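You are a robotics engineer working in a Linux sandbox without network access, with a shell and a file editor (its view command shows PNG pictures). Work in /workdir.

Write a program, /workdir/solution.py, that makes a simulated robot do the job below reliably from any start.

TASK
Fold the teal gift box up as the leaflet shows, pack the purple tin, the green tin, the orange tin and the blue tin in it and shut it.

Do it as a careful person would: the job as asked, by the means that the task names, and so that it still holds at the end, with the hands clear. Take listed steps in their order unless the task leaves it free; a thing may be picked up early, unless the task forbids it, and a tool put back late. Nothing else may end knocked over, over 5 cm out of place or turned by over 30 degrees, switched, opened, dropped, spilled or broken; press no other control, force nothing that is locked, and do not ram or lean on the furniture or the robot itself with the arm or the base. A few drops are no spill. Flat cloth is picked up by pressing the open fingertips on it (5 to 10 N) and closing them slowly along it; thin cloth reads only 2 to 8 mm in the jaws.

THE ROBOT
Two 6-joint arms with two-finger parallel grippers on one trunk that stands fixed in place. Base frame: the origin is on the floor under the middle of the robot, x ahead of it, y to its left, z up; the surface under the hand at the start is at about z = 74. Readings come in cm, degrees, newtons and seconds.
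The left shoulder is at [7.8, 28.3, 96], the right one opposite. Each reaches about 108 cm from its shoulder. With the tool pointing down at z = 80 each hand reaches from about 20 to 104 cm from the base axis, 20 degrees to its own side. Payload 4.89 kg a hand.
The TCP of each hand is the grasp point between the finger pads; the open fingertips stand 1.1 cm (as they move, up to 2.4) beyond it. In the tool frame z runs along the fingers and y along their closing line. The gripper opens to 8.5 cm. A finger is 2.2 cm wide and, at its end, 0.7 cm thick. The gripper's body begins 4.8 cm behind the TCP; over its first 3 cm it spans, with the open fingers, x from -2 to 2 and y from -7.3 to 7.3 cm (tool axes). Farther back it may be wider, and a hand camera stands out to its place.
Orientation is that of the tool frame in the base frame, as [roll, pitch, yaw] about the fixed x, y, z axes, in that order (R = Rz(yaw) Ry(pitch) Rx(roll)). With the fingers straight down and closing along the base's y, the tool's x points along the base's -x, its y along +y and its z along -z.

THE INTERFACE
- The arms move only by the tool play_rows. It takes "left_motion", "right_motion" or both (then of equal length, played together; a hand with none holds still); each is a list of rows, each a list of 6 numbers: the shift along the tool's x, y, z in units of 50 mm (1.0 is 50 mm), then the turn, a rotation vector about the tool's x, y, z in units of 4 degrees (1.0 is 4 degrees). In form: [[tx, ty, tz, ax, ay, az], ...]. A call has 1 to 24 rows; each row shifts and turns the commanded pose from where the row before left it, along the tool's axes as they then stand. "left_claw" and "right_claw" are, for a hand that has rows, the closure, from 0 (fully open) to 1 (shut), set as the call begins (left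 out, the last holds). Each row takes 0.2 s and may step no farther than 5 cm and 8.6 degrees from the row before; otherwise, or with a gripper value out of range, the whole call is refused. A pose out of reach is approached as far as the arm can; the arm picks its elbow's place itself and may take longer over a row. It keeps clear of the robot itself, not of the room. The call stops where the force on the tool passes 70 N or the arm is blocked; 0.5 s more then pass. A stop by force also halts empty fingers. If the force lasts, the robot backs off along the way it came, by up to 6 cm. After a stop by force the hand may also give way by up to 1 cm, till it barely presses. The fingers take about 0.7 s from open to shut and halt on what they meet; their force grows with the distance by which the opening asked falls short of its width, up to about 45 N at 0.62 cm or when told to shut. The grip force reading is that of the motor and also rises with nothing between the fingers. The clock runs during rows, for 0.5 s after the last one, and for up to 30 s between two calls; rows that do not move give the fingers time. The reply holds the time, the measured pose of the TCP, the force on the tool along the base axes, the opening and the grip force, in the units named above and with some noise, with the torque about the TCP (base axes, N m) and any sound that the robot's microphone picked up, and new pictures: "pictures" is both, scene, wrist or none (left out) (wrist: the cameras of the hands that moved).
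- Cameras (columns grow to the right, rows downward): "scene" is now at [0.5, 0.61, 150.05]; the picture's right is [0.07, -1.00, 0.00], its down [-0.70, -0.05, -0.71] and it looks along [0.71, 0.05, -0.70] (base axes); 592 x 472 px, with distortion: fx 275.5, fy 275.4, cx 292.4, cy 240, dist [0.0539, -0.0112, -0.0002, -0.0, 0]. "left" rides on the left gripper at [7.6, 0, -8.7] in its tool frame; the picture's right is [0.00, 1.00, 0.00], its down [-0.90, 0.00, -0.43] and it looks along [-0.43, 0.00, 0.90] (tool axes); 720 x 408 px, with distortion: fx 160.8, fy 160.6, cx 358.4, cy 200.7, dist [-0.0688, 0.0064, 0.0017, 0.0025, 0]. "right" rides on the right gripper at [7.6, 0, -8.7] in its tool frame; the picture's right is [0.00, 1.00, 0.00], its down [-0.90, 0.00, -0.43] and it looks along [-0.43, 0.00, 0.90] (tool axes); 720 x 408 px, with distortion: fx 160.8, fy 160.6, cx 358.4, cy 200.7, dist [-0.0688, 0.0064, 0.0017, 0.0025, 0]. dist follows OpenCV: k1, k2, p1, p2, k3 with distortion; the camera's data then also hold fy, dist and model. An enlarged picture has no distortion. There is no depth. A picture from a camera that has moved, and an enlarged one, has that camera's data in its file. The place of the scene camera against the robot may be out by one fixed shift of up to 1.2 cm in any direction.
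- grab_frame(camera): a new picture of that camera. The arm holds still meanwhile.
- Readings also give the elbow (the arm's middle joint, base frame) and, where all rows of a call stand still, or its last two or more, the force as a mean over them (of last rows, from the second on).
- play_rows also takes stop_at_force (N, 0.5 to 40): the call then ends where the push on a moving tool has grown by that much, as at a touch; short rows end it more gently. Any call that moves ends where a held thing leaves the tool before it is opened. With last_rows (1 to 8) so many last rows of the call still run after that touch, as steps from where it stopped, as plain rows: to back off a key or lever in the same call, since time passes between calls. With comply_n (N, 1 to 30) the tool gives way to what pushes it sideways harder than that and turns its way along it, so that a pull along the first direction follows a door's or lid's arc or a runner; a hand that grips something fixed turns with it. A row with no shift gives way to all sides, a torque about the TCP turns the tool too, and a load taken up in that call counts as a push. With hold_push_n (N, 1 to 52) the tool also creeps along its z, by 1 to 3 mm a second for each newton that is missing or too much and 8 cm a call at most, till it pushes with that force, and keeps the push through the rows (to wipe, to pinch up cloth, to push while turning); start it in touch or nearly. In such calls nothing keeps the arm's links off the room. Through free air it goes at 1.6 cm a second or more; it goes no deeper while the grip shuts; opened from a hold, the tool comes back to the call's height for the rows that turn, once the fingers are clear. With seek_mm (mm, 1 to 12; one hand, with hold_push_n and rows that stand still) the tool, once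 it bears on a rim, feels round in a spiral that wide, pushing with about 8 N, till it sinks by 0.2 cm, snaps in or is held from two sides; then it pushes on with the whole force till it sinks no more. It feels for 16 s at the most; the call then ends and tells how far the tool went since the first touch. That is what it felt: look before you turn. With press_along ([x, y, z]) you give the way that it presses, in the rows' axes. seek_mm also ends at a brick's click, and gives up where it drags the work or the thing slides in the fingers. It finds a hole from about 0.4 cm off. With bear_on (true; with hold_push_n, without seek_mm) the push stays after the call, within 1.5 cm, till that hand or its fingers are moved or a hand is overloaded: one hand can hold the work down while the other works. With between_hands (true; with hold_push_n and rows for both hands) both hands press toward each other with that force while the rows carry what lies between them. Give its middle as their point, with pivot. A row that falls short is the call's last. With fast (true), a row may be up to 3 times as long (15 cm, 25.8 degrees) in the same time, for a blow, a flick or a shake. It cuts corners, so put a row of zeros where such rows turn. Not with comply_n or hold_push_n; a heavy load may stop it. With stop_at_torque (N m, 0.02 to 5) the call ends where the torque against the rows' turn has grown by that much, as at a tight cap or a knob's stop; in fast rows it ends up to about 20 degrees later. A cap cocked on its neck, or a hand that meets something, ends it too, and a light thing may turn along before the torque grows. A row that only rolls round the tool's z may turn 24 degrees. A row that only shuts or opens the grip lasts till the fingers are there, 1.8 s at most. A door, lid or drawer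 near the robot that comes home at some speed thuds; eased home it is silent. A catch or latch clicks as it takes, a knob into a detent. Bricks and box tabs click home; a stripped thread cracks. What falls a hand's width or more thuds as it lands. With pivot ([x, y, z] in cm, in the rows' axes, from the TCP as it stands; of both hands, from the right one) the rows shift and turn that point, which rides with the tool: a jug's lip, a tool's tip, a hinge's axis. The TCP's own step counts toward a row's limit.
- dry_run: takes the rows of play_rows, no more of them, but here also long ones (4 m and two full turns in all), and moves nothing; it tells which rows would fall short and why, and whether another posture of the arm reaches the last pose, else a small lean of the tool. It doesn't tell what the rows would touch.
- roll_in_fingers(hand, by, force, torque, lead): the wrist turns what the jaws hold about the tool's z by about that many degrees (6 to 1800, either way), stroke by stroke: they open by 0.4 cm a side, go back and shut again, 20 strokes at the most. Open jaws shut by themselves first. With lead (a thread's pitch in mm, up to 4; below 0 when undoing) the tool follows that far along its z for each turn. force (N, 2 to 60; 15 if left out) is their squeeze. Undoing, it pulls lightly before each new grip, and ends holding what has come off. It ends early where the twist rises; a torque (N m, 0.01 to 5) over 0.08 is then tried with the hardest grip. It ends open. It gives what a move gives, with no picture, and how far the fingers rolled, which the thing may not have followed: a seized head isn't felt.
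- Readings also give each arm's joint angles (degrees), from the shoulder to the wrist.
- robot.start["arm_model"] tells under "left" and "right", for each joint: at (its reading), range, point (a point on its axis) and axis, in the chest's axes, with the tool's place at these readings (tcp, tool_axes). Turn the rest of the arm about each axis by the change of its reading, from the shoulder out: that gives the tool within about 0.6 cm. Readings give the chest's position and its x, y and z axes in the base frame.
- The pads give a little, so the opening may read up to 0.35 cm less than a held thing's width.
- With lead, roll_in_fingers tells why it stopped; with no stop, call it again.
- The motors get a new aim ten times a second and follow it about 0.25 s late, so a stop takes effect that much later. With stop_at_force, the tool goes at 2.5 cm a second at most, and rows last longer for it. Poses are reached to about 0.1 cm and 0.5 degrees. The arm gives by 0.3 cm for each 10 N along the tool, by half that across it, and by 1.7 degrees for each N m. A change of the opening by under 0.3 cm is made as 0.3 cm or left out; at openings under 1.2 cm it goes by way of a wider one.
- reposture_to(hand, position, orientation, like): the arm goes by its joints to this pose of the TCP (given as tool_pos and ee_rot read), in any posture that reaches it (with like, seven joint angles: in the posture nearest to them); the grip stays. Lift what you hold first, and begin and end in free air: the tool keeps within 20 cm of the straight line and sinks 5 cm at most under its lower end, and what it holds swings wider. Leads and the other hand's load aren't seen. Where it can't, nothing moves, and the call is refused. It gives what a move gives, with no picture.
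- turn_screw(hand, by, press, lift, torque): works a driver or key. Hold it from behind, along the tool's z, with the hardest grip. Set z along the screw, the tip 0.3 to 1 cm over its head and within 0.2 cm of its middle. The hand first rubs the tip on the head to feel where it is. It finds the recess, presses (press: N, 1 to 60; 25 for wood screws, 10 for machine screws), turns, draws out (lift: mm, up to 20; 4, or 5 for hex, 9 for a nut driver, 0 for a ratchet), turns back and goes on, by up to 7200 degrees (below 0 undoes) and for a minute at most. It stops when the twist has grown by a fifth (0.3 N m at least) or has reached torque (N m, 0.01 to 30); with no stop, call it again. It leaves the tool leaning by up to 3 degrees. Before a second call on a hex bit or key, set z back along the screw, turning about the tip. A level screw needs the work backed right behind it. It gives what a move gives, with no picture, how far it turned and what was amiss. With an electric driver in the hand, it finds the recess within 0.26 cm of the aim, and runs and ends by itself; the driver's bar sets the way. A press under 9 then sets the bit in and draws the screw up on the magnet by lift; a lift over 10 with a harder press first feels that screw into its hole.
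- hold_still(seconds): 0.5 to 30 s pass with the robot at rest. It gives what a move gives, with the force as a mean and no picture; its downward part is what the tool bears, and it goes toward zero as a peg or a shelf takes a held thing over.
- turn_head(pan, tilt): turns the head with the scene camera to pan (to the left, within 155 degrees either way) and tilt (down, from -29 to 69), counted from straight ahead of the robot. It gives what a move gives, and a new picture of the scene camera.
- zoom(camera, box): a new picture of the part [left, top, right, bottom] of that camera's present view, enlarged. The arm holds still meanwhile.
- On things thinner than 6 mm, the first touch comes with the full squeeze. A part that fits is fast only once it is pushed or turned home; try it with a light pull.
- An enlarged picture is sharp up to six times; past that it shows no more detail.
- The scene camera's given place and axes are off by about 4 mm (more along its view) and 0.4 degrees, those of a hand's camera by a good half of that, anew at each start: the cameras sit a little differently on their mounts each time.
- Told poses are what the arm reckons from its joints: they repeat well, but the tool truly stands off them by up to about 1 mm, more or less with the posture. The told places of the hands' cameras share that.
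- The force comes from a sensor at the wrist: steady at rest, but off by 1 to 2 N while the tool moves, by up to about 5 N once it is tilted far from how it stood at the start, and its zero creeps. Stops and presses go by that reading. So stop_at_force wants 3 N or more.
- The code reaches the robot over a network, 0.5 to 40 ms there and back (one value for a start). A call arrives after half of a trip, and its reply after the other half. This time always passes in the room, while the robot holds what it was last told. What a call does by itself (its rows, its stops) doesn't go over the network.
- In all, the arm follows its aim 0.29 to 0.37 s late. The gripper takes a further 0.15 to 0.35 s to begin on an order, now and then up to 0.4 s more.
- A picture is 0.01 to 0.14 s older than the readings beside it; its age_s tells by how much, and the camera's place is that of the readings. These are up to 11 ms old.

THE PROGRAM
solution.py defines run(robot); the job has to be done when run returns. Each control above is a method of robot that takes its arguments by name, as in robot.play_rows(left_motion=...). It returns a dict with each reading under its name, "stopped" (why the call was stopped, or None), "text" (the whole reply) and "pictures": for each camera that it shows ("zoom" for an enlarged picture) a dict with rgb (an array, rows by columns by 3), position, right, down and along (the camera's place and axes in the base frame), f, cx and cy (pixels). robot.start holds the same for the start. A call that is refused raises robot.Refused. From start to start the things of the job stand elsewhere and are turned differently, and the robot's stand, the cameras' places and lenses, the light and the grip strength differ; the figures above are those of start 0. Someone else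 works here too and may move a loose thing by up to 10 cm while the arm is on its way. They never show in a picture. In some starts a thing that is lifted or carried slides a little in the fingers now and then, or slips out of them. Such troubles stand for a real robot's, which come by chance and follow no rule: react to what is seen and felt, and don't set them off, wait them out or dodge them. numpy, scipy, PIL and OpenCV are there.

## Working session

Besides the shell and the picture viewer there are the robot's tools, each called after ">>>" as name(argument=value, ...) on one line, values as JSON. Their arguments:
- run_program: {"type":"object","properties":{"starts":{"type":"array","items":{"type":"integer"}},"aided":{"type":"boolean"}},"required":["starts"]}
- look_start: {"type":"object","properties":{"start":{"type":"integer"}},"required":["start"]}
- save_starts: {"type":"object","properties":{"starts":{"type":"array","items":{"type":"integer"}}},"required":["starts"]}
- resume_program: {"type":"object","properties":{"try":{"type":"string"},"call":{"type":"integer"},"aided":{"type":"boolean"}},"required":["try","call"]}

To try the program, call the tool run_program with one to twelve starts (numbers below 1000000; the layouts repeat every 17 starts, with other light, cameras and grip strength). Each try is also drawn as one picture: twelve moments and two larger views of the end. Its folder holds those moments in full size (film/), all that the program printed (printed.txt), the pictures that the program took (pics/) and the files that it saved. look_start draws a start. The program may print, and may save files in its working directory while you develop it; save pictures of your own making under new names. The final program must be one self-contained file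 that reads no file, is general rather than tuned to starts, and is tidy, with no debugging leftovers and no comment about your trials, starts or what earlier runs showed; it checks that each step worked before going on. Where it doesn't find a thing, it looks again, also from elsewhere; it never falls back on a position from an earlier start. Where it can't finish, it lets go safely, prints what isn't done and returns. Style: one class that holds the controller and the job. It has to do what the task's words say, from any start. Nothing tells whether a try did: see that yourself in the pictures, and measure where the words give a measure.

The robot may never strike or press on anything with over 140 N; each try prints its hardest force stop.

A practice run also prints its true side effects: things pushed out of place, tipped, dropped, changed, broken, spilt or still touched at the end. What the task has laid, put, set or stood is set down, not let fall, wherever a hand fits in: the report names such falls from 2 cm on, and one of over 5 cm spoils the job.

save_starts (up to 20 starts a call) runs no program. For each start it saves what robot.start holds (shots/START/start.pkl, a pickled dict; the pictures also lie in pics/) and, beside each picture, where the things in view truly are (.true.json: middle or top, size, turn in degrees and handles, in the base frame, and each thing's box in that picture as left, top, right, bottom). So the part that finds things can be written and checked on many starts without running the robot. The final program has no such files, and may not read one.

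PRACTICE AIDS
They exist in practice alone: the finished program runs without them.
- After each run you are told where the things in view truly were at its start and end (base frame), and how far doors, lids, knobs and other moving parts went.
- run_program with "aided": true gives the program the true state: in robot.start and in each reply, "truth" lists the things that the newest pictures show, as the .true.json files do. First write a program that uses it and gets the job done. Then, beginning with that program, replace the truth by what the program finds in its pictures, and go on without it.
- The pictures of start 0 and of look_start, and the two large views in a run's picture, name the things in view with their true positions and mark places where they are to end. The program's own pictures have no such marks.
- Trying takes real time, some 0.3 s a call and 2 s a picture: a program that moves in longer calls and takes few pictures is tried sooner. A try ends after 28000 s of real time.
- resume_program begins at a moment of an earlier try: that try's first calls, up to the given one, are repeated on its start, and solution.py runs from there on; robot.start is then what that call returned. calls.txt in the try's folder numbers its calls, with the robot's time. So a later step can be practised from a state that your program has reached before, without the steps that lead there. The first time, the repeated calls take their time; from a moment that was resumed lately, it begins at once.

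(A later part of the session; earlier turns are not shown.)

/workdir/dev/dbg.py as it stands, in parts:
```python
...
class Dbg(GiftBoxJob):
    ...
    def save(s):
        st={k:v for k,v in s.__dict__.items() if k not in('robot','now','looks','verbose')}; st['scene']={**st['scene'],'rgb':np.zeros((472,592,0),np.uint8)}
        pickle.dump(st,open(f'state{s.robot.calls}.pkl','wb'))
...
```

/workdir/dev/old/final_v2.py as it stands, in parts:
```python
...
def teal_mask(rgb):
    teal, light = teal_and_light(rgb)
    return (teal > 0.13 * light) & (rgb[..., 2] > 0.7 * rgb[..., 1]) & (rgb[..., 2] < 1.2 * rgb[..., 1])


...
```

>>> run_program(starts=[308,309,310,311,312,313,314,315,316,317])

```text
start 308: the program ran to its end; ended at 749 s after 353 calls; force stops 0; side effects: none; picture: runs/102_start308/film.png
truly, at the start (base frame, cm): teal gift box middle [74.0, -7.3, 74.1], turned -22.0 degrees; purple tin middle [88.2, -24.9, 75.1], turned -138.0 degrees; teal gift box inside top [74.0, -7.1, 74.3], turned -22.0 degrees; green tin middle [65.0, 29.0, 75.1], turned 8.0 degrees; orange tin middle [77.4, -37.9, 75.1], turned -88.0 degrees; blue tin middle [74.0, 30.8, 75.1], turned 146.0 degrees; teal gift box left lid wing middle [73.4, 16.1, 74.1], turned to 0.0 degrees (shut 90.0, open 0.0); teal gift box inner wall middle [68.0, -21.9, 74.1], turned to 0.0 degrees (shut 90.0, open 0.0); teal gift box left back ear middle [68.5, 6.6, 74.1], turned to 0.0 degrees (shut 90.0, open 0.0); teal gift box lid flap middle [85.6, 21.4, 74.1], turned to 0.0 degrees (shut 90.0, open 0.0); teal gift box lid middle [81.9, 12.3, 74.1], turned to 0.0 degrees (shut 90.0, open 0.0); teal gift box wall top middle [68.9, -19.6, 74.1], turned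 to 0.0 degrees (shut 90.0, open 0.0); teal gift box right front ear middle [79.3, -21.4, 74.1], turned to -0.0 degrees (shut 90.0, open 0.0); teal gift box front wall middle [69.9, -17.3, 74.1], turned to -0.0 degrees (shut 90.0, open 0.0); teal gift box back wall middle [78.0, 2.8, 74.1], turned to -0.0 degrees (shut 90.0, open 0.0); teal gift box left front ear middle [60.3, -13.6, 74.1], turned to -0.0 degrees (shut 90.0, open 0.0)
truly, at the end (base frame, cm): teal gift box middle [71.4, -7.0, 74.1], turned -2.0 degrees; purple tin middle [74.5, -10.4, 75.4], turned 164.0 degrees; orange tin middle [68.0, -10.0, 75.4], turned -49.0 degrees; blue tin middle [68.2, -3.5, 75.4], turned 123.0 degrees
truly, parts that move: teal gift box left lid wing turns from 90 (shut) to 0 (open) degrees: 0 at the start, 0 to 160.5 on the way, 94.2 at the end; teal gift box inner wall turns from 90 (shut) to 0 (open) degrees: 0 at the start, 0 to 108.6 on the way, 88.5 at the end; teal gift box left back ear turns from 90 (shut) to 0 (open) degrees: 0 at the start, -14.1 to 149.2 on the way, 89.3 at the end; teal gift box lid flap turns from 90 (shut) to 0 (open) degrees: 0 at the start, 0 to 96.8 on the way, 85.7 at the end; teal gift box lid turns from 90 (shut) to 0 (open) degrees: 0 at the start, -0.5 to 93.8 on the way, 93.8 at the end; teal gift box wall top turns from 90 (shut) to 0 (open) degrees: 0 at the start, 0 to 97.8 on the way, 90.6 at the end; teal gift box right front ear turns from 90 (shut) to 0 (open) degrees: -0 at the start, -22.1 to 159.8 on the way, 89.5 at the end; teal gift box front wall turns from 90 (shut) to 0 (open) degrees: -0 at the start, -0.2 to 92.5 on the way, 89.3 at the end
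The box is folded, packed and shut.

start 309: the program ran to its end; ended at 664 s after 316 calls; force stops 0; side effects: none; picture: runs/102_start309/film.png
truly, at the start (base frame, cm): teal gift box middle [71.8, -8.5, 74.1], turned -13.0 degrees; purple tin middle [61.8, -35.0, 75.1], turned 94.0 degrees; teal gift box inside top [71.8, -8.3, 74.3], turned -13.0 degrees; green tin middle [78.5, 32.1, 75.1], turned -63.0 degrees; orange tin middle [86.6, -34.6, 75.1], turned -85.0 degrees; blue tin middle [89.0, 24.0, 75.1], turned -32.0 degrees; teal gift box inner wall middle [68.1, -23.8, 74.1], turned to 0.0 degrees (shut 90.0, open 0.0); teal gift box wall top middle [68.7, -21.4, 74.1], turned to -0.0 degrees (shut 90.0, open 0.0); teal gift box left front ear middle [59.2, -16.8, 74.1], turned to -0.0 degrees (shut 90.0, open 0.0); teal gift box front wall middle [69.3, -19.0, 74.1], turned to -0.0 degrees (shut 90.0, open 0.0); teal gift box right front ear middle [79.3, -21.6, 74.1], turned to -0.0 degrees (shut 90.0, open 0.0); teal gift box left side middle [61.8, -6.1, 74.1], turned to 0.0 degrees (shut 90.0, open 0.0)
truly, at the end (base frame, cm): teal gift box middle [71.6, -7.0, 74.1], turned 0.0 degrees; purple tin middle [74.6, -9.7, 75.4], turned 43.0 degrees; teal gift box inside top [71.6, -6.8, 74.3], turned 0.0 degrees; green tin middle [75.0, -3.5, 75.4], turned -12.0 degrees; orange tin middle [68.4, -10.1, 75.4], turned -39.0 degrees; blue tin middle [68.4, -3.6, 75.4], turned -64.0 degrees
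truly, parts that move: teal gift box inner wall turns from 90 (shut) to 0 (open) degrees: 0 at the start, 0 to 107.8 on the way, 88.1 at the end; teal gift box wall top turns from 90 (shut) to 0 (open) degrees: -0 at the start, -0 to 97.2 on the way, 91 at the end; teal gift box left front ear turns from 90 (shut) to 0 (open) degrees: -0 at the start, -19.5 to 160.1 on the way, 89.5 at the end; teal gift box front wall turns from 90 (shut) to 0 (open) degrees: -0 at the start, -0.2 to 92.6 on the way, 89.3 at the end; teal gift box right front ear turns from 90 (shut) to 0 (open) degrees: -0 at the start, -21.4 to 159.9 on the way, 89.5 at the end; teal gift box left side turns from 90 (shut) to 0 (open) degrees: 0 at the start, 0 to 142.9 on the way, 89.3 at the end; teal gift box right side turns from 90 (shut) to 0 (open) degrees: 0 at the start, 0 to 143.6 on the way, 89.3 at the end; teal gift box back wall turns from 90 (shut) to 0 (open) degrees: -0 at the start, -0.3 to 87.1 on the way, 87.1 at the end
The box is folded, packed and shut.

start 310: the program ran to its end; ended at 708 s after 338 calls; force stops 0; side effects: none; picture: runs/102_start310/film.png
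truly, at the start (base frame, cm): teal gift box middle [77.3, -8.7, 74.1], turned -1.0 degrees; purple tin middle [77.5, -34.4, 75.1], turned -49.0 degrees; teal gift box inside top [77.3, -8.6, 74.3], turned -1.0 degrees; green tin middle [66.2, 30.0, 75.1], turned 141.0 degrees; orange tin middle [91.8, -32.5, 75.1], turned -51.0 degrees; blue tin middle [75.7, 42.9, 75.1], turned -109.0 degrees; teal gift box inner wall middle [76.9, -24.5, 74.1], turned to 0.0 degrees (shut 90.0, open 0.0); teal gift box left front ear middle [66.8, -19.5, 74.1], turned to -0.0 degrees (shut 90.0, open 0.0); teal gift box wall top middle [77.0, -22.1, 74.1], turned to 0.0 degrees (shut 90.0, open 0.0); teal gift box left lid wing middle [68.4, 12.9, 74.1], turned to 0.0 degrees (shut 90.0, open 0.0); teal gift box front wall middle [77.1, -19.6, 74.1], turned to -0.0 degrees (shut 90.0, open 0.0); teal gift box left back ear middle [67.2, 2.2, 74.1], turned to 0.0 degrees (shut 90.0, open 0.0); teal gift box right front ear middle [87.3, -20.0, 74.1], turned to -0.0 degrees (shut 90.0, open 0.0); teal gift box lid flap middle [78.0, 22.2, 74.1], turned to 0.0 degrees (shut 90.0, open 0.0); teal gift box left side middle [67.0, -8.5, 74.1], turned to 0.0 degrees (shut 90.0, open 0.0); teal gift box lid middle [77.8, 12.4, 74.1], turned to 0.0 degrees (shut 90.0, open 0.0)
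truly, at the end (base frame, cm): teal gift box middle [71.5, -6.9, 74.1], turned 0.0 degrees; blue tin middle [67.9, -3.4, 75.4], turned -154.0 degrees
truly, parts that move: teal gift box inner wall turns from 90 (shut) to 0 (open) degrees: 0 at the start, 0 to 109.2 on the way, 88.6 at the end; teal gift box left front ear turns from 90 (shut) to 0 (open) degrees: -0 at the start, -13.8 to 160 on the way, 89.5 at the end; teal gift box wall top turns from 90 (shut) to 0 (open) degrees: 0 at the start, 0 to 97.7 on the way, 90.4 at the end; teal gift box left lid wing turns from 90 (shut) to 0 (open) degrees: 0 at the start, 0 to 157.9 on the way, 93.4 at the end; teal gift box front wall turns from 90 (shut) to 0 (open) degrees: -0 at the start, -0.2 to 92.8 on the way, 89.3 at the end; teal gift box left back ear turns from 90 (shut) to 0 (open) degrees: 0 at the start, -13.7 to 150.7 on the way, 89.3 at the end; teal gift box right front ear turns from 90 (shut) to 0 (open) degrees: -0 at the start, -19.2 to 159.8 on the way, 89.5 at the end; teal gift box lid flap turns from 90 (shut) to 0 (open) degrees: 0 at the start, 0 to 95.5 on the way, 85.7 at the end
The box is folded, packed and shut.

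start 311: the program ran to its end; ended at 768 s after 364 calls; force stops 0; side effects: none; picture: runs/102_start311/film.png
truly, at the start (base frame, cm): teal gift box middle [70.0, -7.3, 74.1], turned 25.0 degrees; purple tin middle [94.2, -32.9, 75.1], turned -11.0 degrees; teal gift box inside top [69.9, -7.1, 74.3], turned 25.0 degrees; green tin middle [82.4, 14.9, 75.1], turned 61.0 degrees; orange tin middle [77.0, -38.0, 75.1], turned -150.0 degrees; blue tin middle [74.1, 25.6, 75.1], turned -112.0 degrees; teal gift box left front ear middle [65.3, -21.6, 74.1], turned to -0.0 degrees (shut 90.0, open 0.0); teal gift box right lid wing middle [69.5, 16.1, 74.1], turned to 0.0 degrees (shut 90.0, open 0.0); teal gift box lid flap middle [56.9, 20.8, 74.1], turned to 0.0 degrees (shut 90.0, open 0.0); teal gift box inner wall middle [76.6, -21.6, 74.1], turned to 0.0 degrees (shut 90.0, open 0.0); teal gift box lid middle [61.1, 11.9, 74.1], turned to -0.0 degrees (shut 90.0, open 0.0); teal gift box wall top middle [75.6, -19.3, 74.1], turned to -0.0 degrees (shut 90.0, open 0.0); teal gift box front wall middle [74.6, -17.1, 74.1], turned to -0.0 degrees (shut 90.0, open 0.0); teal gift box right back ear middle [74.8, 6.8, 74.1], turned to 0.0 degrees (shut 90.0, open 0.0); teal gift box left side middle [60.6, -11.6, 74.1], turned to 0.0 degrees (shut 90.0, open 0.0); teal gift box back wall middle [65.4, 2.6, 74.1], turned to -0.0 degrees (shut 90.0, open 0.0)
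truly, at the end (base frame, cm): teal gift box middle [71.4, -6.9, 74.1], turned 1.0 degrees; orange tin middle [68.2, -10.0, 75.4], turned -106.0 degrees; blue tin middle [67.9, -3.6, 75.4], turned -143.0 degrees
truly, parts that move: teal gift box left front ear turns from 90 (shut) to 0 (open) degrees: -0 at the start, -17.1 to 159.3 on the way, 89.5 at the end; teal gift box right lid wing turns from 90 (shut) to 0 (open) degrees: 0 at the start, 0 to 161.9 on the way, 95.6 at the end; teal gift box lid flap turns from 90 (shut) to 0 (open) degrees: 0 at the start, 0 to 92.9 on the way, 85.7 at the end; teal gift box inner wall turns from 90 (shut) to 0 (open) degrees: 0 at the start, 0 to 109.6 on the way, 88.5 at the end; teal gift box lid turns from 90 (shut) to 0 (open) degrees: -0 at the start, -0.7 to 93.8 on the way, 93.8 at the end; teal gift box wall top turns from 90 (shut) to 0 (open) degrees: -0 at the start, -0 to 96.3 on the way, 90.5 at the end; teal gift box front wall turns from 90 (shut) to 0 (open) degrees: -0 at the start, -0.2 to 93.3 on the way, 89.3 at the end; teal gift box right back ear turns from 90 (shut) to 0 (open) degrees: 0 at the start, -16.9 to 148.4 on the way, 84.6 at the end
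The box is folded, packed and shut.

start 312: the program ran to its end; ended at 681 s after 310 calls; force stops 0; side effects: none; picture: runs/102_start312/film.png
truly, at the start (base frame, cm): teal gift box middle [75.9, -8.5, 74.1], turned -12.0 degrees; purple tin middle [87.0, -31.4, 75.1], turned 160.0 degrees; teal gift box inside top [75.9, -8.3, 74.3], turned -12.0 degrees; green tin middle [78.2, 30.9, 75.1], turned -116.0 degrees; orange tin middle [81.7, -48.0, 75.1], turned 165.0 degrees; blue tin middle [89.3, 31.8, 75.1], turned -173.0 degrees; teal gift box left lid wing middle [71.2, 14.4, 74.1], turned to 0.0 degrees (shut 90.0, open 0.0); teal gift box inner wall middle [72.5, -23.9, 74.1], turned to 0.0 degrees (shut 90.0, open 0.0); teal gift box wall top middle [73.1, -21.5, 74.1], turned to 0.0 degrees (shut 90.0, open 0.0); teal gift box left back ear middle [68.1, 4.2, 74.1], turned to 0.0 degrees (shut 90.0, open 0.0); teal gift box left front ear middle [63.5, -17.1, 74.1], turned to -0.0 degrees (shut 90.0, open 0.0); teal gift box front wall middle [73.6, -19.1, 74.1], turned to -0.0 degrees (shut 90.0, open 0.0); teal gift box lid middle [80.3, 12.2, 74.1], turned to 0.0 degrees (shut 90.0, open 0.0); teal gift box right front ear middle [83.6, -21.4, 74.1], turned to -0.0 degrees (shut 90.0, open 0.0); teal gift box left side middle [65.8, -6.3, 74.1], turned to 0.0 degrees (shut 90.0, open 0.0); teal gift box lid flap middle [82.4, 21.8, 74.1], turned to 0.0 degrees (shut 90.0, open 0.0)
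truly, at the end (base frame, cm): teal gift box middle [76.4, -6.9, 74.1], turned 0.0 degrees; blue tin middle [73.4, -3.8, 75.4], turned 148.0 degrees
truly, parts that move: teal gift box left lid wing turns from 90 (shut) to 0 (open) degrees: 0 at the start, 0 to 159.6 on the way, 93.5 at the end; teal gift box inner wall turns from 90 (shut) to 0 (open) degrees: 0 at the start, 0 to 108.5 on the way, 88.8 at the end; teal gift box wall top turns from 90 (shut) to 0 (open) degrees: 0 at the start, 0 to 97.3 on the way, 90.2 at the end; teal gift box left back ear turns from 90 (shut) to 0 (open) degrees: 0 at the start, -11.6 to 152 on the way, 89.3 at the end; teal gift box left front ear turns from 90 (shut) to 0 (open) degrees: -0 at the start, -11.7 to 162.1 on the way, 89.5 at the end; teal gift box front wall turns from 90 (shut) to 0 (open) degrees: -0 at the start, -0.2 to 92.6 on the way, 89.3 at the end; teal gift box lid turns from 90 (shut) to 0 (open) degrees: 0 at the start, -0.5 to 93.7 on the way, 93.7 at the end; teal gift box right front ear turns from 90 (shut) to 0 (open) degrees: -0 at the start, -21.8 to 158.1 on the way, 89.5 at the end
The box is folded, packed and shut.

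start 313: the program ran to its end; ended at 791 s after 388 calls; force stops 0; side effects: none; picture: runs/102_start313/film.png
truly, at the start (base frame, cm): teal gift box middle [73.6, 7.1, 74.1], turned -48.0 degrees; purple tin middle [68.8, -32.4, 75.1], turned -25.0 degrees; teal gift box inside top [73.7, 7.2, 74.3], turned -48.0 degrees; green tin middle [74.9, 33.3, 75.1], turned -111.0 degrees; orange tin middle [73.7, -17.5, 75.1], turned 115.0 degrees; blue tin middle [87.8, 41.2, 75.1], turned -176.0 degrees; teal gift box left back ear middle [74.8, 22.0, 74.1], turned to 0.0 degrees (shut 90.0, open 0.0); teal gift box inner wall middle [61.9, -3.4, 74.1], turned to 0.0 degrees (shut 90.0, open 0.0); teal gift box right front ear middle [72.2, -7.9, 74.1], turned to -0.0 degrees (shut 90.0, open 0.0); teal gift box left lid wing middle [83.4, 28.4, 74.1], turned to 0.0 degrees (shut 90.0, open 0.0); teal gift box wall top middle [63.7, -1.7, 74.1], turned to -0.0 degrees (shut 90.0, open 0.0); teal gift box left side middle [66.8, 14.8, 74.1], turned to 0.0 degrees (shut 90.0, open 0.0); teal gift box front wall middle [65.5, -0.1, 74.1], turned to -0.0 degrees (shut 90.0, open 0.0); teal gift box back wall middle [81.7, 14.3, 74.1], turned to -0.0 degrees (shut 90.0, open 0.0); teal gift box left front ear middle [58.5, 7.5, 74.1], turned to -0.0 degrees (shut 90.0, open 0.0); teal gift box lid middle [89.4, 21.2, 74.1], turned to 0.0 degrees (shut 90.0, open 0.0)
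truly, at the end (base frame, cm): teal gift box middle [71.0, -6.9, 74.1], turned 1.0 degrees; blue tin middle [67.9, -3.7, 75.4], turned 140.0 degrees
truly, parts that move: teal gift box left back ear turns from 90 (shut) to 0 (open) degrees: 0 at the start, -16.2 to 148.8 on the way, 89.3 at the end; teal gift box inner wall turns from 90 (shut) to 0 (open) degrees: 0 at the start, 0 to 109.4 on the way, 89.3 at the end; teal gift box right front ear turns from 90 (shut) to 0 (open) degrees: -0 at the start, -23.3 to 161.1 on the way, 89.5 at the end; teal gift box left lid wing turns from 90 (shut) to 0 (open) degrees: 0 at the start, 0 to 158.7 on the way, 93.1 at the end; teal gift box wall top turns from 90 (shut) to 0 (open) degrees: -0 at the start, -0 to 93.4 on the way, 89.8 at the end; teal gift box left side turns from 90 (shut) to 0 (open) degrees: 0 at the start, 0 to 141.7 on the way, 89.2 at the end; teal gift box front wall turns from 90 (shut) to 0 (open) degrees: -0 at the start, -0.2 to 93.1 on the way, 89.3 at the end; teal gift box back wall turns from 90 (shut) to 0 (open) degrees: -0 at the start, -0.3 to 87.1 on the way, 87.1 at the end
The box is folded, packed and shut.

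start 314: the program ran to its end; ended at 782 s after 381 calls; force stops 0; side effects: none; picture: runs/102_start314/film.png
truly, at the start (base frame, cm): teal gift box middle [79.2, -15.4, 74.1], turned 22.0 degrees; purple tin middle [68.2, -38.1, 75.1], turned -109.0 degrees; teal gift box inside top [79.1, -15.3, 74.3], turned 22.0 degrees; green tin middle [70.5, 23.7, 75.1], turned 29.0 degrees; orange tin middle [93.5, -38.6, 75.1], turned -25.0 degrees; blue tin middle [81.1, 29.7, 75.1], turned 25.0 degrees; teal gift box left front ear middle [73.7, -29.5, 74.1], turned to -0.0 degrees (shut 90.0, open 0.0); teal gift box lid flap middle [67.8, 13.4, 74.1], turned to 0.0 degrees (shut 90.0, open 0.0); teal gift box left side middle [69.6, -19.2, 74.1], turned to 0.0 degrees (shut 90.0, open 0.0); teal gift box lid middle [71.4, 4.2, 74.1], turned to 0.0 degrees (shut 90.0, open 0.0); teal gift box right lid wing middle [80.0, 7.9, 74.1], turned to 0.0 degrees (shut 90.0, open 0.0); teal gift box front wall middle [83.2, -25.5, 74.1], turned to -0.0 degrees (shut 90.0, open 0.0); teal gift box wall top middle [84.1, -27.8, 74.1], turned to 0.0 degrees (shut 90.0, open 0.0); teal gift box inner wall middle [85.0, -30.1, 74.1], turned to 0.0 degrees (shut 90.0, open 0.0); teal gift box left lid wing middle [62.6, 1.0, 74.1], turned to 0.0 degrees (shut 90.0, open 0.0); teal gift box left back ear middle [65.7, -9.2, 74.1], turned to 0.0 degrees (shut 90.0, open 0.0)
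truly, at the end (base frame, cm): teal gift box middle [71.3, -6.9, 74.1], turned 1.0 degrees; purple tin middle [74.6, -10.0, 75.4], turned -157.0 degrees; orange tin middle [68.1, -10.0, 75.4], turned 18.0 degrees; blue tin middle [68.1, -3.8, 75.4], turned 2.0 degrees
truly, parts that move: teal gift box left front ear turns from 90 (shut) to 0 (open) degrees: -0 at the start, -23.6 to 161.2 on the way, 89.5 at the end; teal gift box lid flap turns from 90 (shut) to 0 (open) degrees: 0 at the start, 0 to 96.8 on the way, 86.3 at the end; teal gift box left side turns from 90 (shut) to 0 (open) degrees: 0 at the start, 0 to 144.4 on the way, 89.3 at the end; teal gift box lid turns from 90 (shut) to 0 (open) degrees: 0 at the start, -0.7 to 93.1 on the way, 93.1 at the end; teal gift box right lid wing turns from 90 (shut) to 0 (open) degrees: 0 at the start, 0 to 161.3 on the way, 95.5 at the end; teal gift box front wall turns from 90 (shut) to 0 (open) degrees: -0 at the start, -0.2 to 92.4 on the way, 89.3 at the end; teal gift box wall top turns from 90 (shut) to 0 (open) degrees: 0 at the start, 0 to 97.5 on the way, 90.9 at the end; teal gift box inner wall turns from 90 (shut) to 0 (open) degrees: 0 at the start, 0 to 108.6 on the way, 88.1 at the end
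The box is folded, packed and shut.

start 315: the program ran to its end; ended at 729 s after 341 calls; force stops 0; side effects: none; picture: runs/102_start315/film.png
truly, at the start (base frame, cm): teal gift box middle [73.8, 3.3, 74.1], turned 172.0 degrees; purple tin middle [80.6, -37.0, 75.1], turned 118.0 degrees; teal gift box inside top [73.8, 3.1, 74.3], turned 172.0 degrees; green tin middle [77.3, 30.3, 75.1], turned -110.0 degrees; orange tin middle [68.4, -39.8, 75.1], turned 86.0 degrees; blue tin middle [95.5, 27.4, 75.1], turned -130.0 degrees; teal gift box right lid wing middle [61.6, -16.6, 74.1], turned to 0.0 degrees (shut 90.0, open 0.0); teal gift box right back ear middle [62.1, -6.0, 74.1], turned to 0.0 degrees (shut 90.0, open 0.0); teal gift box inner wall middle [76.0, 18.9, 74.1], turned to 0.0 degrees (shut 90.0, open 0.0); teal gift box lid middle [70.9, -17.6, 74.1], turned to 0.0 degrees (shut 90.0, open 0.0); teal gift box right front ear middle [65.1, 15.6, 74.1], turned to -0.0 degrees (shut 90.0, open 0.0); teal gift box wall top middle [75.6, 16.5, 74.1], turned to -0.0 degrees (shut 90.0, open 0.0); teal gift box lid flap middle [69.5, -27.4, 74.1], turned to 0.0 degrees (shut 90.0, open 0.0); teal gift box front wall middle [75.3, 14.0, 74.1], turned to -0.0 degrees (shut 90.0, open 0.0); teal gift box back wall middle [72.3, -7.4, 74.1], turned to -0.0 degrees (shut 90.0, open 0.0); teal gift box right side middle [63.6, 4.7, 74.1], turned to 0.0 degrees (shut 90.0, open 0.0)
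truly, at the end (base frame, cm): teal gift box middle [72.0, 7.3, 74.1], turned -179.0 degrees; purple tin middle [75.2, 4.0, 75.4], turned 74.0 degrees; teal gift box inside top [72.0, 7.1, 74.3], turned -179.0 degrees; green tin middle [74.9, 10.2, 75.4], turned -55.0 degrees; orange tin middle [68.9, 3.8, 75.4], turned 129.0 degrees; blue tin middle [68.6, 10.3, 75.4], turned -165.0 degrees
truly, parts that move: teal gift box right lid wing turns from 90 (shut) to 0 (open) degrees: 0 at the start, 0 to 157.5 on the way, 92.3 at the end; teal gift box right back ear turns from 90 (shut) to 0 (open) degrees: 0 at the start, -21.8 to 148.5 on the way, 89.3 at the end; teal gift box inner wall turns from 90 (shut) to 0 (open) degrees: 0 at the start, 0 to 108.5 on the way, 88.7 at the end; teal gift box lid turns from 90 (shut) to 0 (open) degrees: 0 at the start, -0.5 to 93 on the way, 93 at the end; teal gift box right front ear turns from 90 (shut) to 0 (open) degrees: -0 at the start, -21.8 to 160.4 on the way, 89.5 at the end; teal gift box wall top turns from 90 (shut) to 0 (open) degrees: -0 at the start, -0 to 97.5 on the way, 90.4 at the end; teal gift box lid flap turns from 90 (shut) to 0 (open) degrees: 0 at the start, 0 to 97.1 on the way, 86.4 at the end; teal gift box front wall turns from 90 (shut) to 0 (open) degrees: -0 at the start, -0.2 to 93 on the way, 89.3 at the end
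The box is folded, packed and shut.

start 316: the program ran to its end; ended at 733 s after 348 calls; force stops 0; side effects: none; picture: runs/102_start316/film.png
truly, at the start (base frame, cm): teal gift box middle [74.5, -9.8, 74.1], turned 9.0 degrees; purple tin middle [76.1, -33.7, 75.1], turned -42.0 degrees; teal gift box inside top [74.5, -9.6, 74.3], turned 9.0 degrees; green tin middle [87.7, 28.7, 75.1], turned 72.0 degrees; orange tin middle [87.8, -34.6, 75.1], turned 175.0 degrees; blue tin middle [90.6, 18.8, 75.1], turned -74.0 degrees; teal gift box left lid wing middle [62.0, 10.0, 74.1], turned to 0.0 degrees (shut 90.0, open 0.0); teal gift box lid middle [71.3, 11.1, 74.1], turned to 0.0 degrees (shut 90.0, open 0.0); teal gift box lid flap middle [69.9, 20.8, 74.1], turned to 0.0 degrees (shut 90.0, open 0.0); teal gift box left back ear middle [62.7, -0.7, 74.1], turned to 0.0 degrees (shut 90.0, open 0.0); teal gift box back wall middle [72.9, 0.9, 74.1], turned to -0.0 degrees (shut 90.0, open 0.0); teal gift box right lid wing middle [80.5, 12.8, 74.1], turned to 0.0 degrees (shut 90.0, open 0.0); teal gift box left front ear middle [66.0, -22.2, 74.1], turned to -0.0 degrees (shut 90.0, open 0.0); teal gift box left side middle [64.3, -11.3, 74.1], turned to 0.0 degrees (shut 90.0, open 0.0); teal gift box right back ear middle [83.1, 2.4, 74.1], turned to 0.0 degrees (shut 90.0, open 0.0); teal gift box front wall middle [76.1, -20.5, 74.1], turned to -0.0 degrees (shut 90.0, open 0.0)
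truly, at the end (base frame, cm): teal gift box middle [71.5, -7.0, 74.1], turned 1.0 degrees; purple tin middle [74.8, -10.1, 75.4], turned -93.0 degrees; teal gift box inside top [71.5, -6.9, 74.3], turned 1.0 degrees; green tin middle [74.7, -3.8, 75.4], turned 127.0 degrees; orange tin middle [68.6, -9.9, 75.4], turned -145.0 degrees; blue tin middle [68.1, -3.6, 75.4], turned -88.0 degrees
truly, parts that move: teal gift box left lid wing turns from 90 (shut) to 0 (open) degrees: 0 at the start, 0 to 159 on the way, 93.6 at the end; teal gift box lid turns from 90 (shut) to 0 (open) degrees: 0 at the start, -0.5 to 93.3 on the way, 93.3 at the end; teal gift box lid flap turns from 90 (shut) to 0 (open) degrees: 0 at the start, 0 to 97.1 on the way, 86.2 at the end; teal gift box left back ear turns from 90 (shut) to 0 (open) degrees: 0 at the start, -14.2 to 149.6 on the way, 89.3 at the end; teal gift box back wall turns from 90 (shut) to 0 (open) degrees: -0 at the start, -0.2 to 87.1 on the way, 87.1 at the end; teal gift box right lid wing turns from 90 (shut) to 0 (open) degrees: 0 at the start, 0 to 161.3 on the way, 95.3 at the end; teal gift box left front ear turns from 90 (shut) to 0 (open) degrees: -0 at the start, -14.2 to 160.4 on the way, 89.5 at the end; teal gift box left side turns from 90 (shut) to 0 (open) degrees: 0 at the start, 0 to 141.1 on the way, 89.1 at the end
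The box is folded, packed and shut.

start 317: the program ran to its end; ended at 684 s after 329 calls; force stops 0; side effects: none; picture: runs/102_start317/film.png
truly, at the start (base frame, cm): teal gift box middle [78.5, -9.0, 74.1], turned 14.0 degrees; purple tin middle [81.8, -32.9, 75.1], turned 172.0 degrees; teal gift box inside top [78.4, -8.8, 74.3], turned 14.0 degrees; green tin middle [71.9, 29.7, 75.1], turned 26.0 degrees; orange tin middle [73.7, -35.7, 75.1], turned 120.0 degrees; blue tin middle [88.8, 32.5, 75.1], turned 161.0 degrees; teal gift box lid flap middle [70.7, 21.0, 74.1], turned to 0.0 degrees (shut 90.0, open 0.0); teal gift box lid middle [73.2, 11.5, 74.1], turned to 0.0 degrees (shut 90.0, open 0.0); teal gift box left lid wing middle [64.1, 9.4, 74.1], turned to 0.0 degrees (shut 90.0, open 0.0); teal gift box right lid wing middle [82.2, 14.1, 74.1], turned to 0.0 degrees (shut 90.0, open 0.0); teal gift box left front ear middle [71.2, -22.2, 74.1], turned to -0.0 degrees (shut 90.0, open 0.0); teal gift box back wall middle [75.8, 1.5, 74.1], turned to -0.0 degrees (shut 90.0, open 0.0); teal gift box left side middle [68.5, -11.6, 74.1], turned to 0.0 degrees (shut 90.0, open 0.0); teal gift box left back ear middle [65.8, -1.1, 74.1], turned to 0.0 degrees (shut 90.0, open 0.0); teal gift box right back ear middle [85.7, 4.0, 74.1], turned to 0.0 degrees (shut 90.0, open 0.0); teal gift box inner wall middle [82.4, -24.3, 74.1], turned to 0.0 degrees (shut 90.0, open 0.0)
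truly, at the end (base frame, cm): teal gift box middle [76.3, -7.1, 74.1], turned 0.0 degrees; blue tin middle [73.0, -3.8, 75.4], turned 123.0 degrees
truly, parts that move: teal gift box lid flap turns from 90 (shut) to 0 (open) degrees: 0 at the start, 0 to 97 on the way, 86 at the end; teal gift box lid turns from 90 (shut) to 0 (open) degrees: 0 at the start, -0.6 to 93.5 on the way, 93.5 at the end; teal gift box left lid wing turns from 90 (shut) to 0 (open) degrees: 0 at the start, 0 to 159.9 on the way, 94.2 at the end; teal gift box right lid wing turns from 90 (shut) to 0 (open) degrees: 0 at the start, 0 to 162.6 on the way, 96.2 at the end; teal gift box left front ear turns from 90 (shut) to 0 (open) degrees: -0 at the start, -11.4 to 161.3 on the way, 89.5 at the end; teal gift box back wall turns from 90 (shut) to 0 (open) degrees: -0 at the start, -0.3 to 87.1 on the way, 87.1 at the end; teal gift box left side turns from 90 (shut) to 0 (open) degrees: 0 at the start, 0 to 139.8 on the way, 89.2 at the end; teal gift box left back ear turns from 90 (shut) to 0 (open) degrees: 0 at the start, -11.4 to 151.6 on the way, 89.3 at the end
The box is folded, packed and shut.
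```

```bash
cd /workdir; cat > dev/ends.py <<'E'
import sys, json, glob, os, importlib.util, numpy as np
from PIL import Image, ImageDraw
spec=importlib.util.spec_from_file_location('S','/workdir/dev/old/final_v2.py'); S=importlib.util.module_from_spec(spec); spec.loader.exec_module(S)
tiles=[]
for run in sorted(glob.glob(f'/workdir/runs/{sys.argv[1]}_*')):
    zs=sorted(glob.glob(run+'/pics/*_zoom.png'))
    hands=len([f for f in glob.glob(run+'/pics/*.png') if f.endswith(('left.png','right.png'))])-5
    for f in (zs[-3],zs[-1]):
        im=Image.open(f).convert('RGB'); a=np.array(im); m=S.teal_mask(a)
        import cv2
        n,lab,st,c=cv2.connectedComponentsWithStats(cv2.dilate(m.astype(np.uint8),np.ones((9,9))))
        x,y,w,h,_=st[1+st[1:,4].argmax()]; s=max(w,h*4/3)*0.56; cx,cy=x+w/2,y+h/2
        im=im.crop((cx-s,cy-s*.75,cx+s,cy+s*.75)).resize((256,192),Image.LANCZOS)
        ImageDraw.Draw(im).text((3,3),run[-3:]+f' looks{hands//2}',fill=(255,255,0)); tiles.append(im)
W=Image.new('RGB',(256*6,192*((len(tiles)+5)//6)))
for k,t in enumerate(tiles): W.paste(t,((k%6)*256,(k//6)*192))
W.save('/workdir/pics/a.png')
E
python3 dev/ends.py 102
```

```text
(no output)
```

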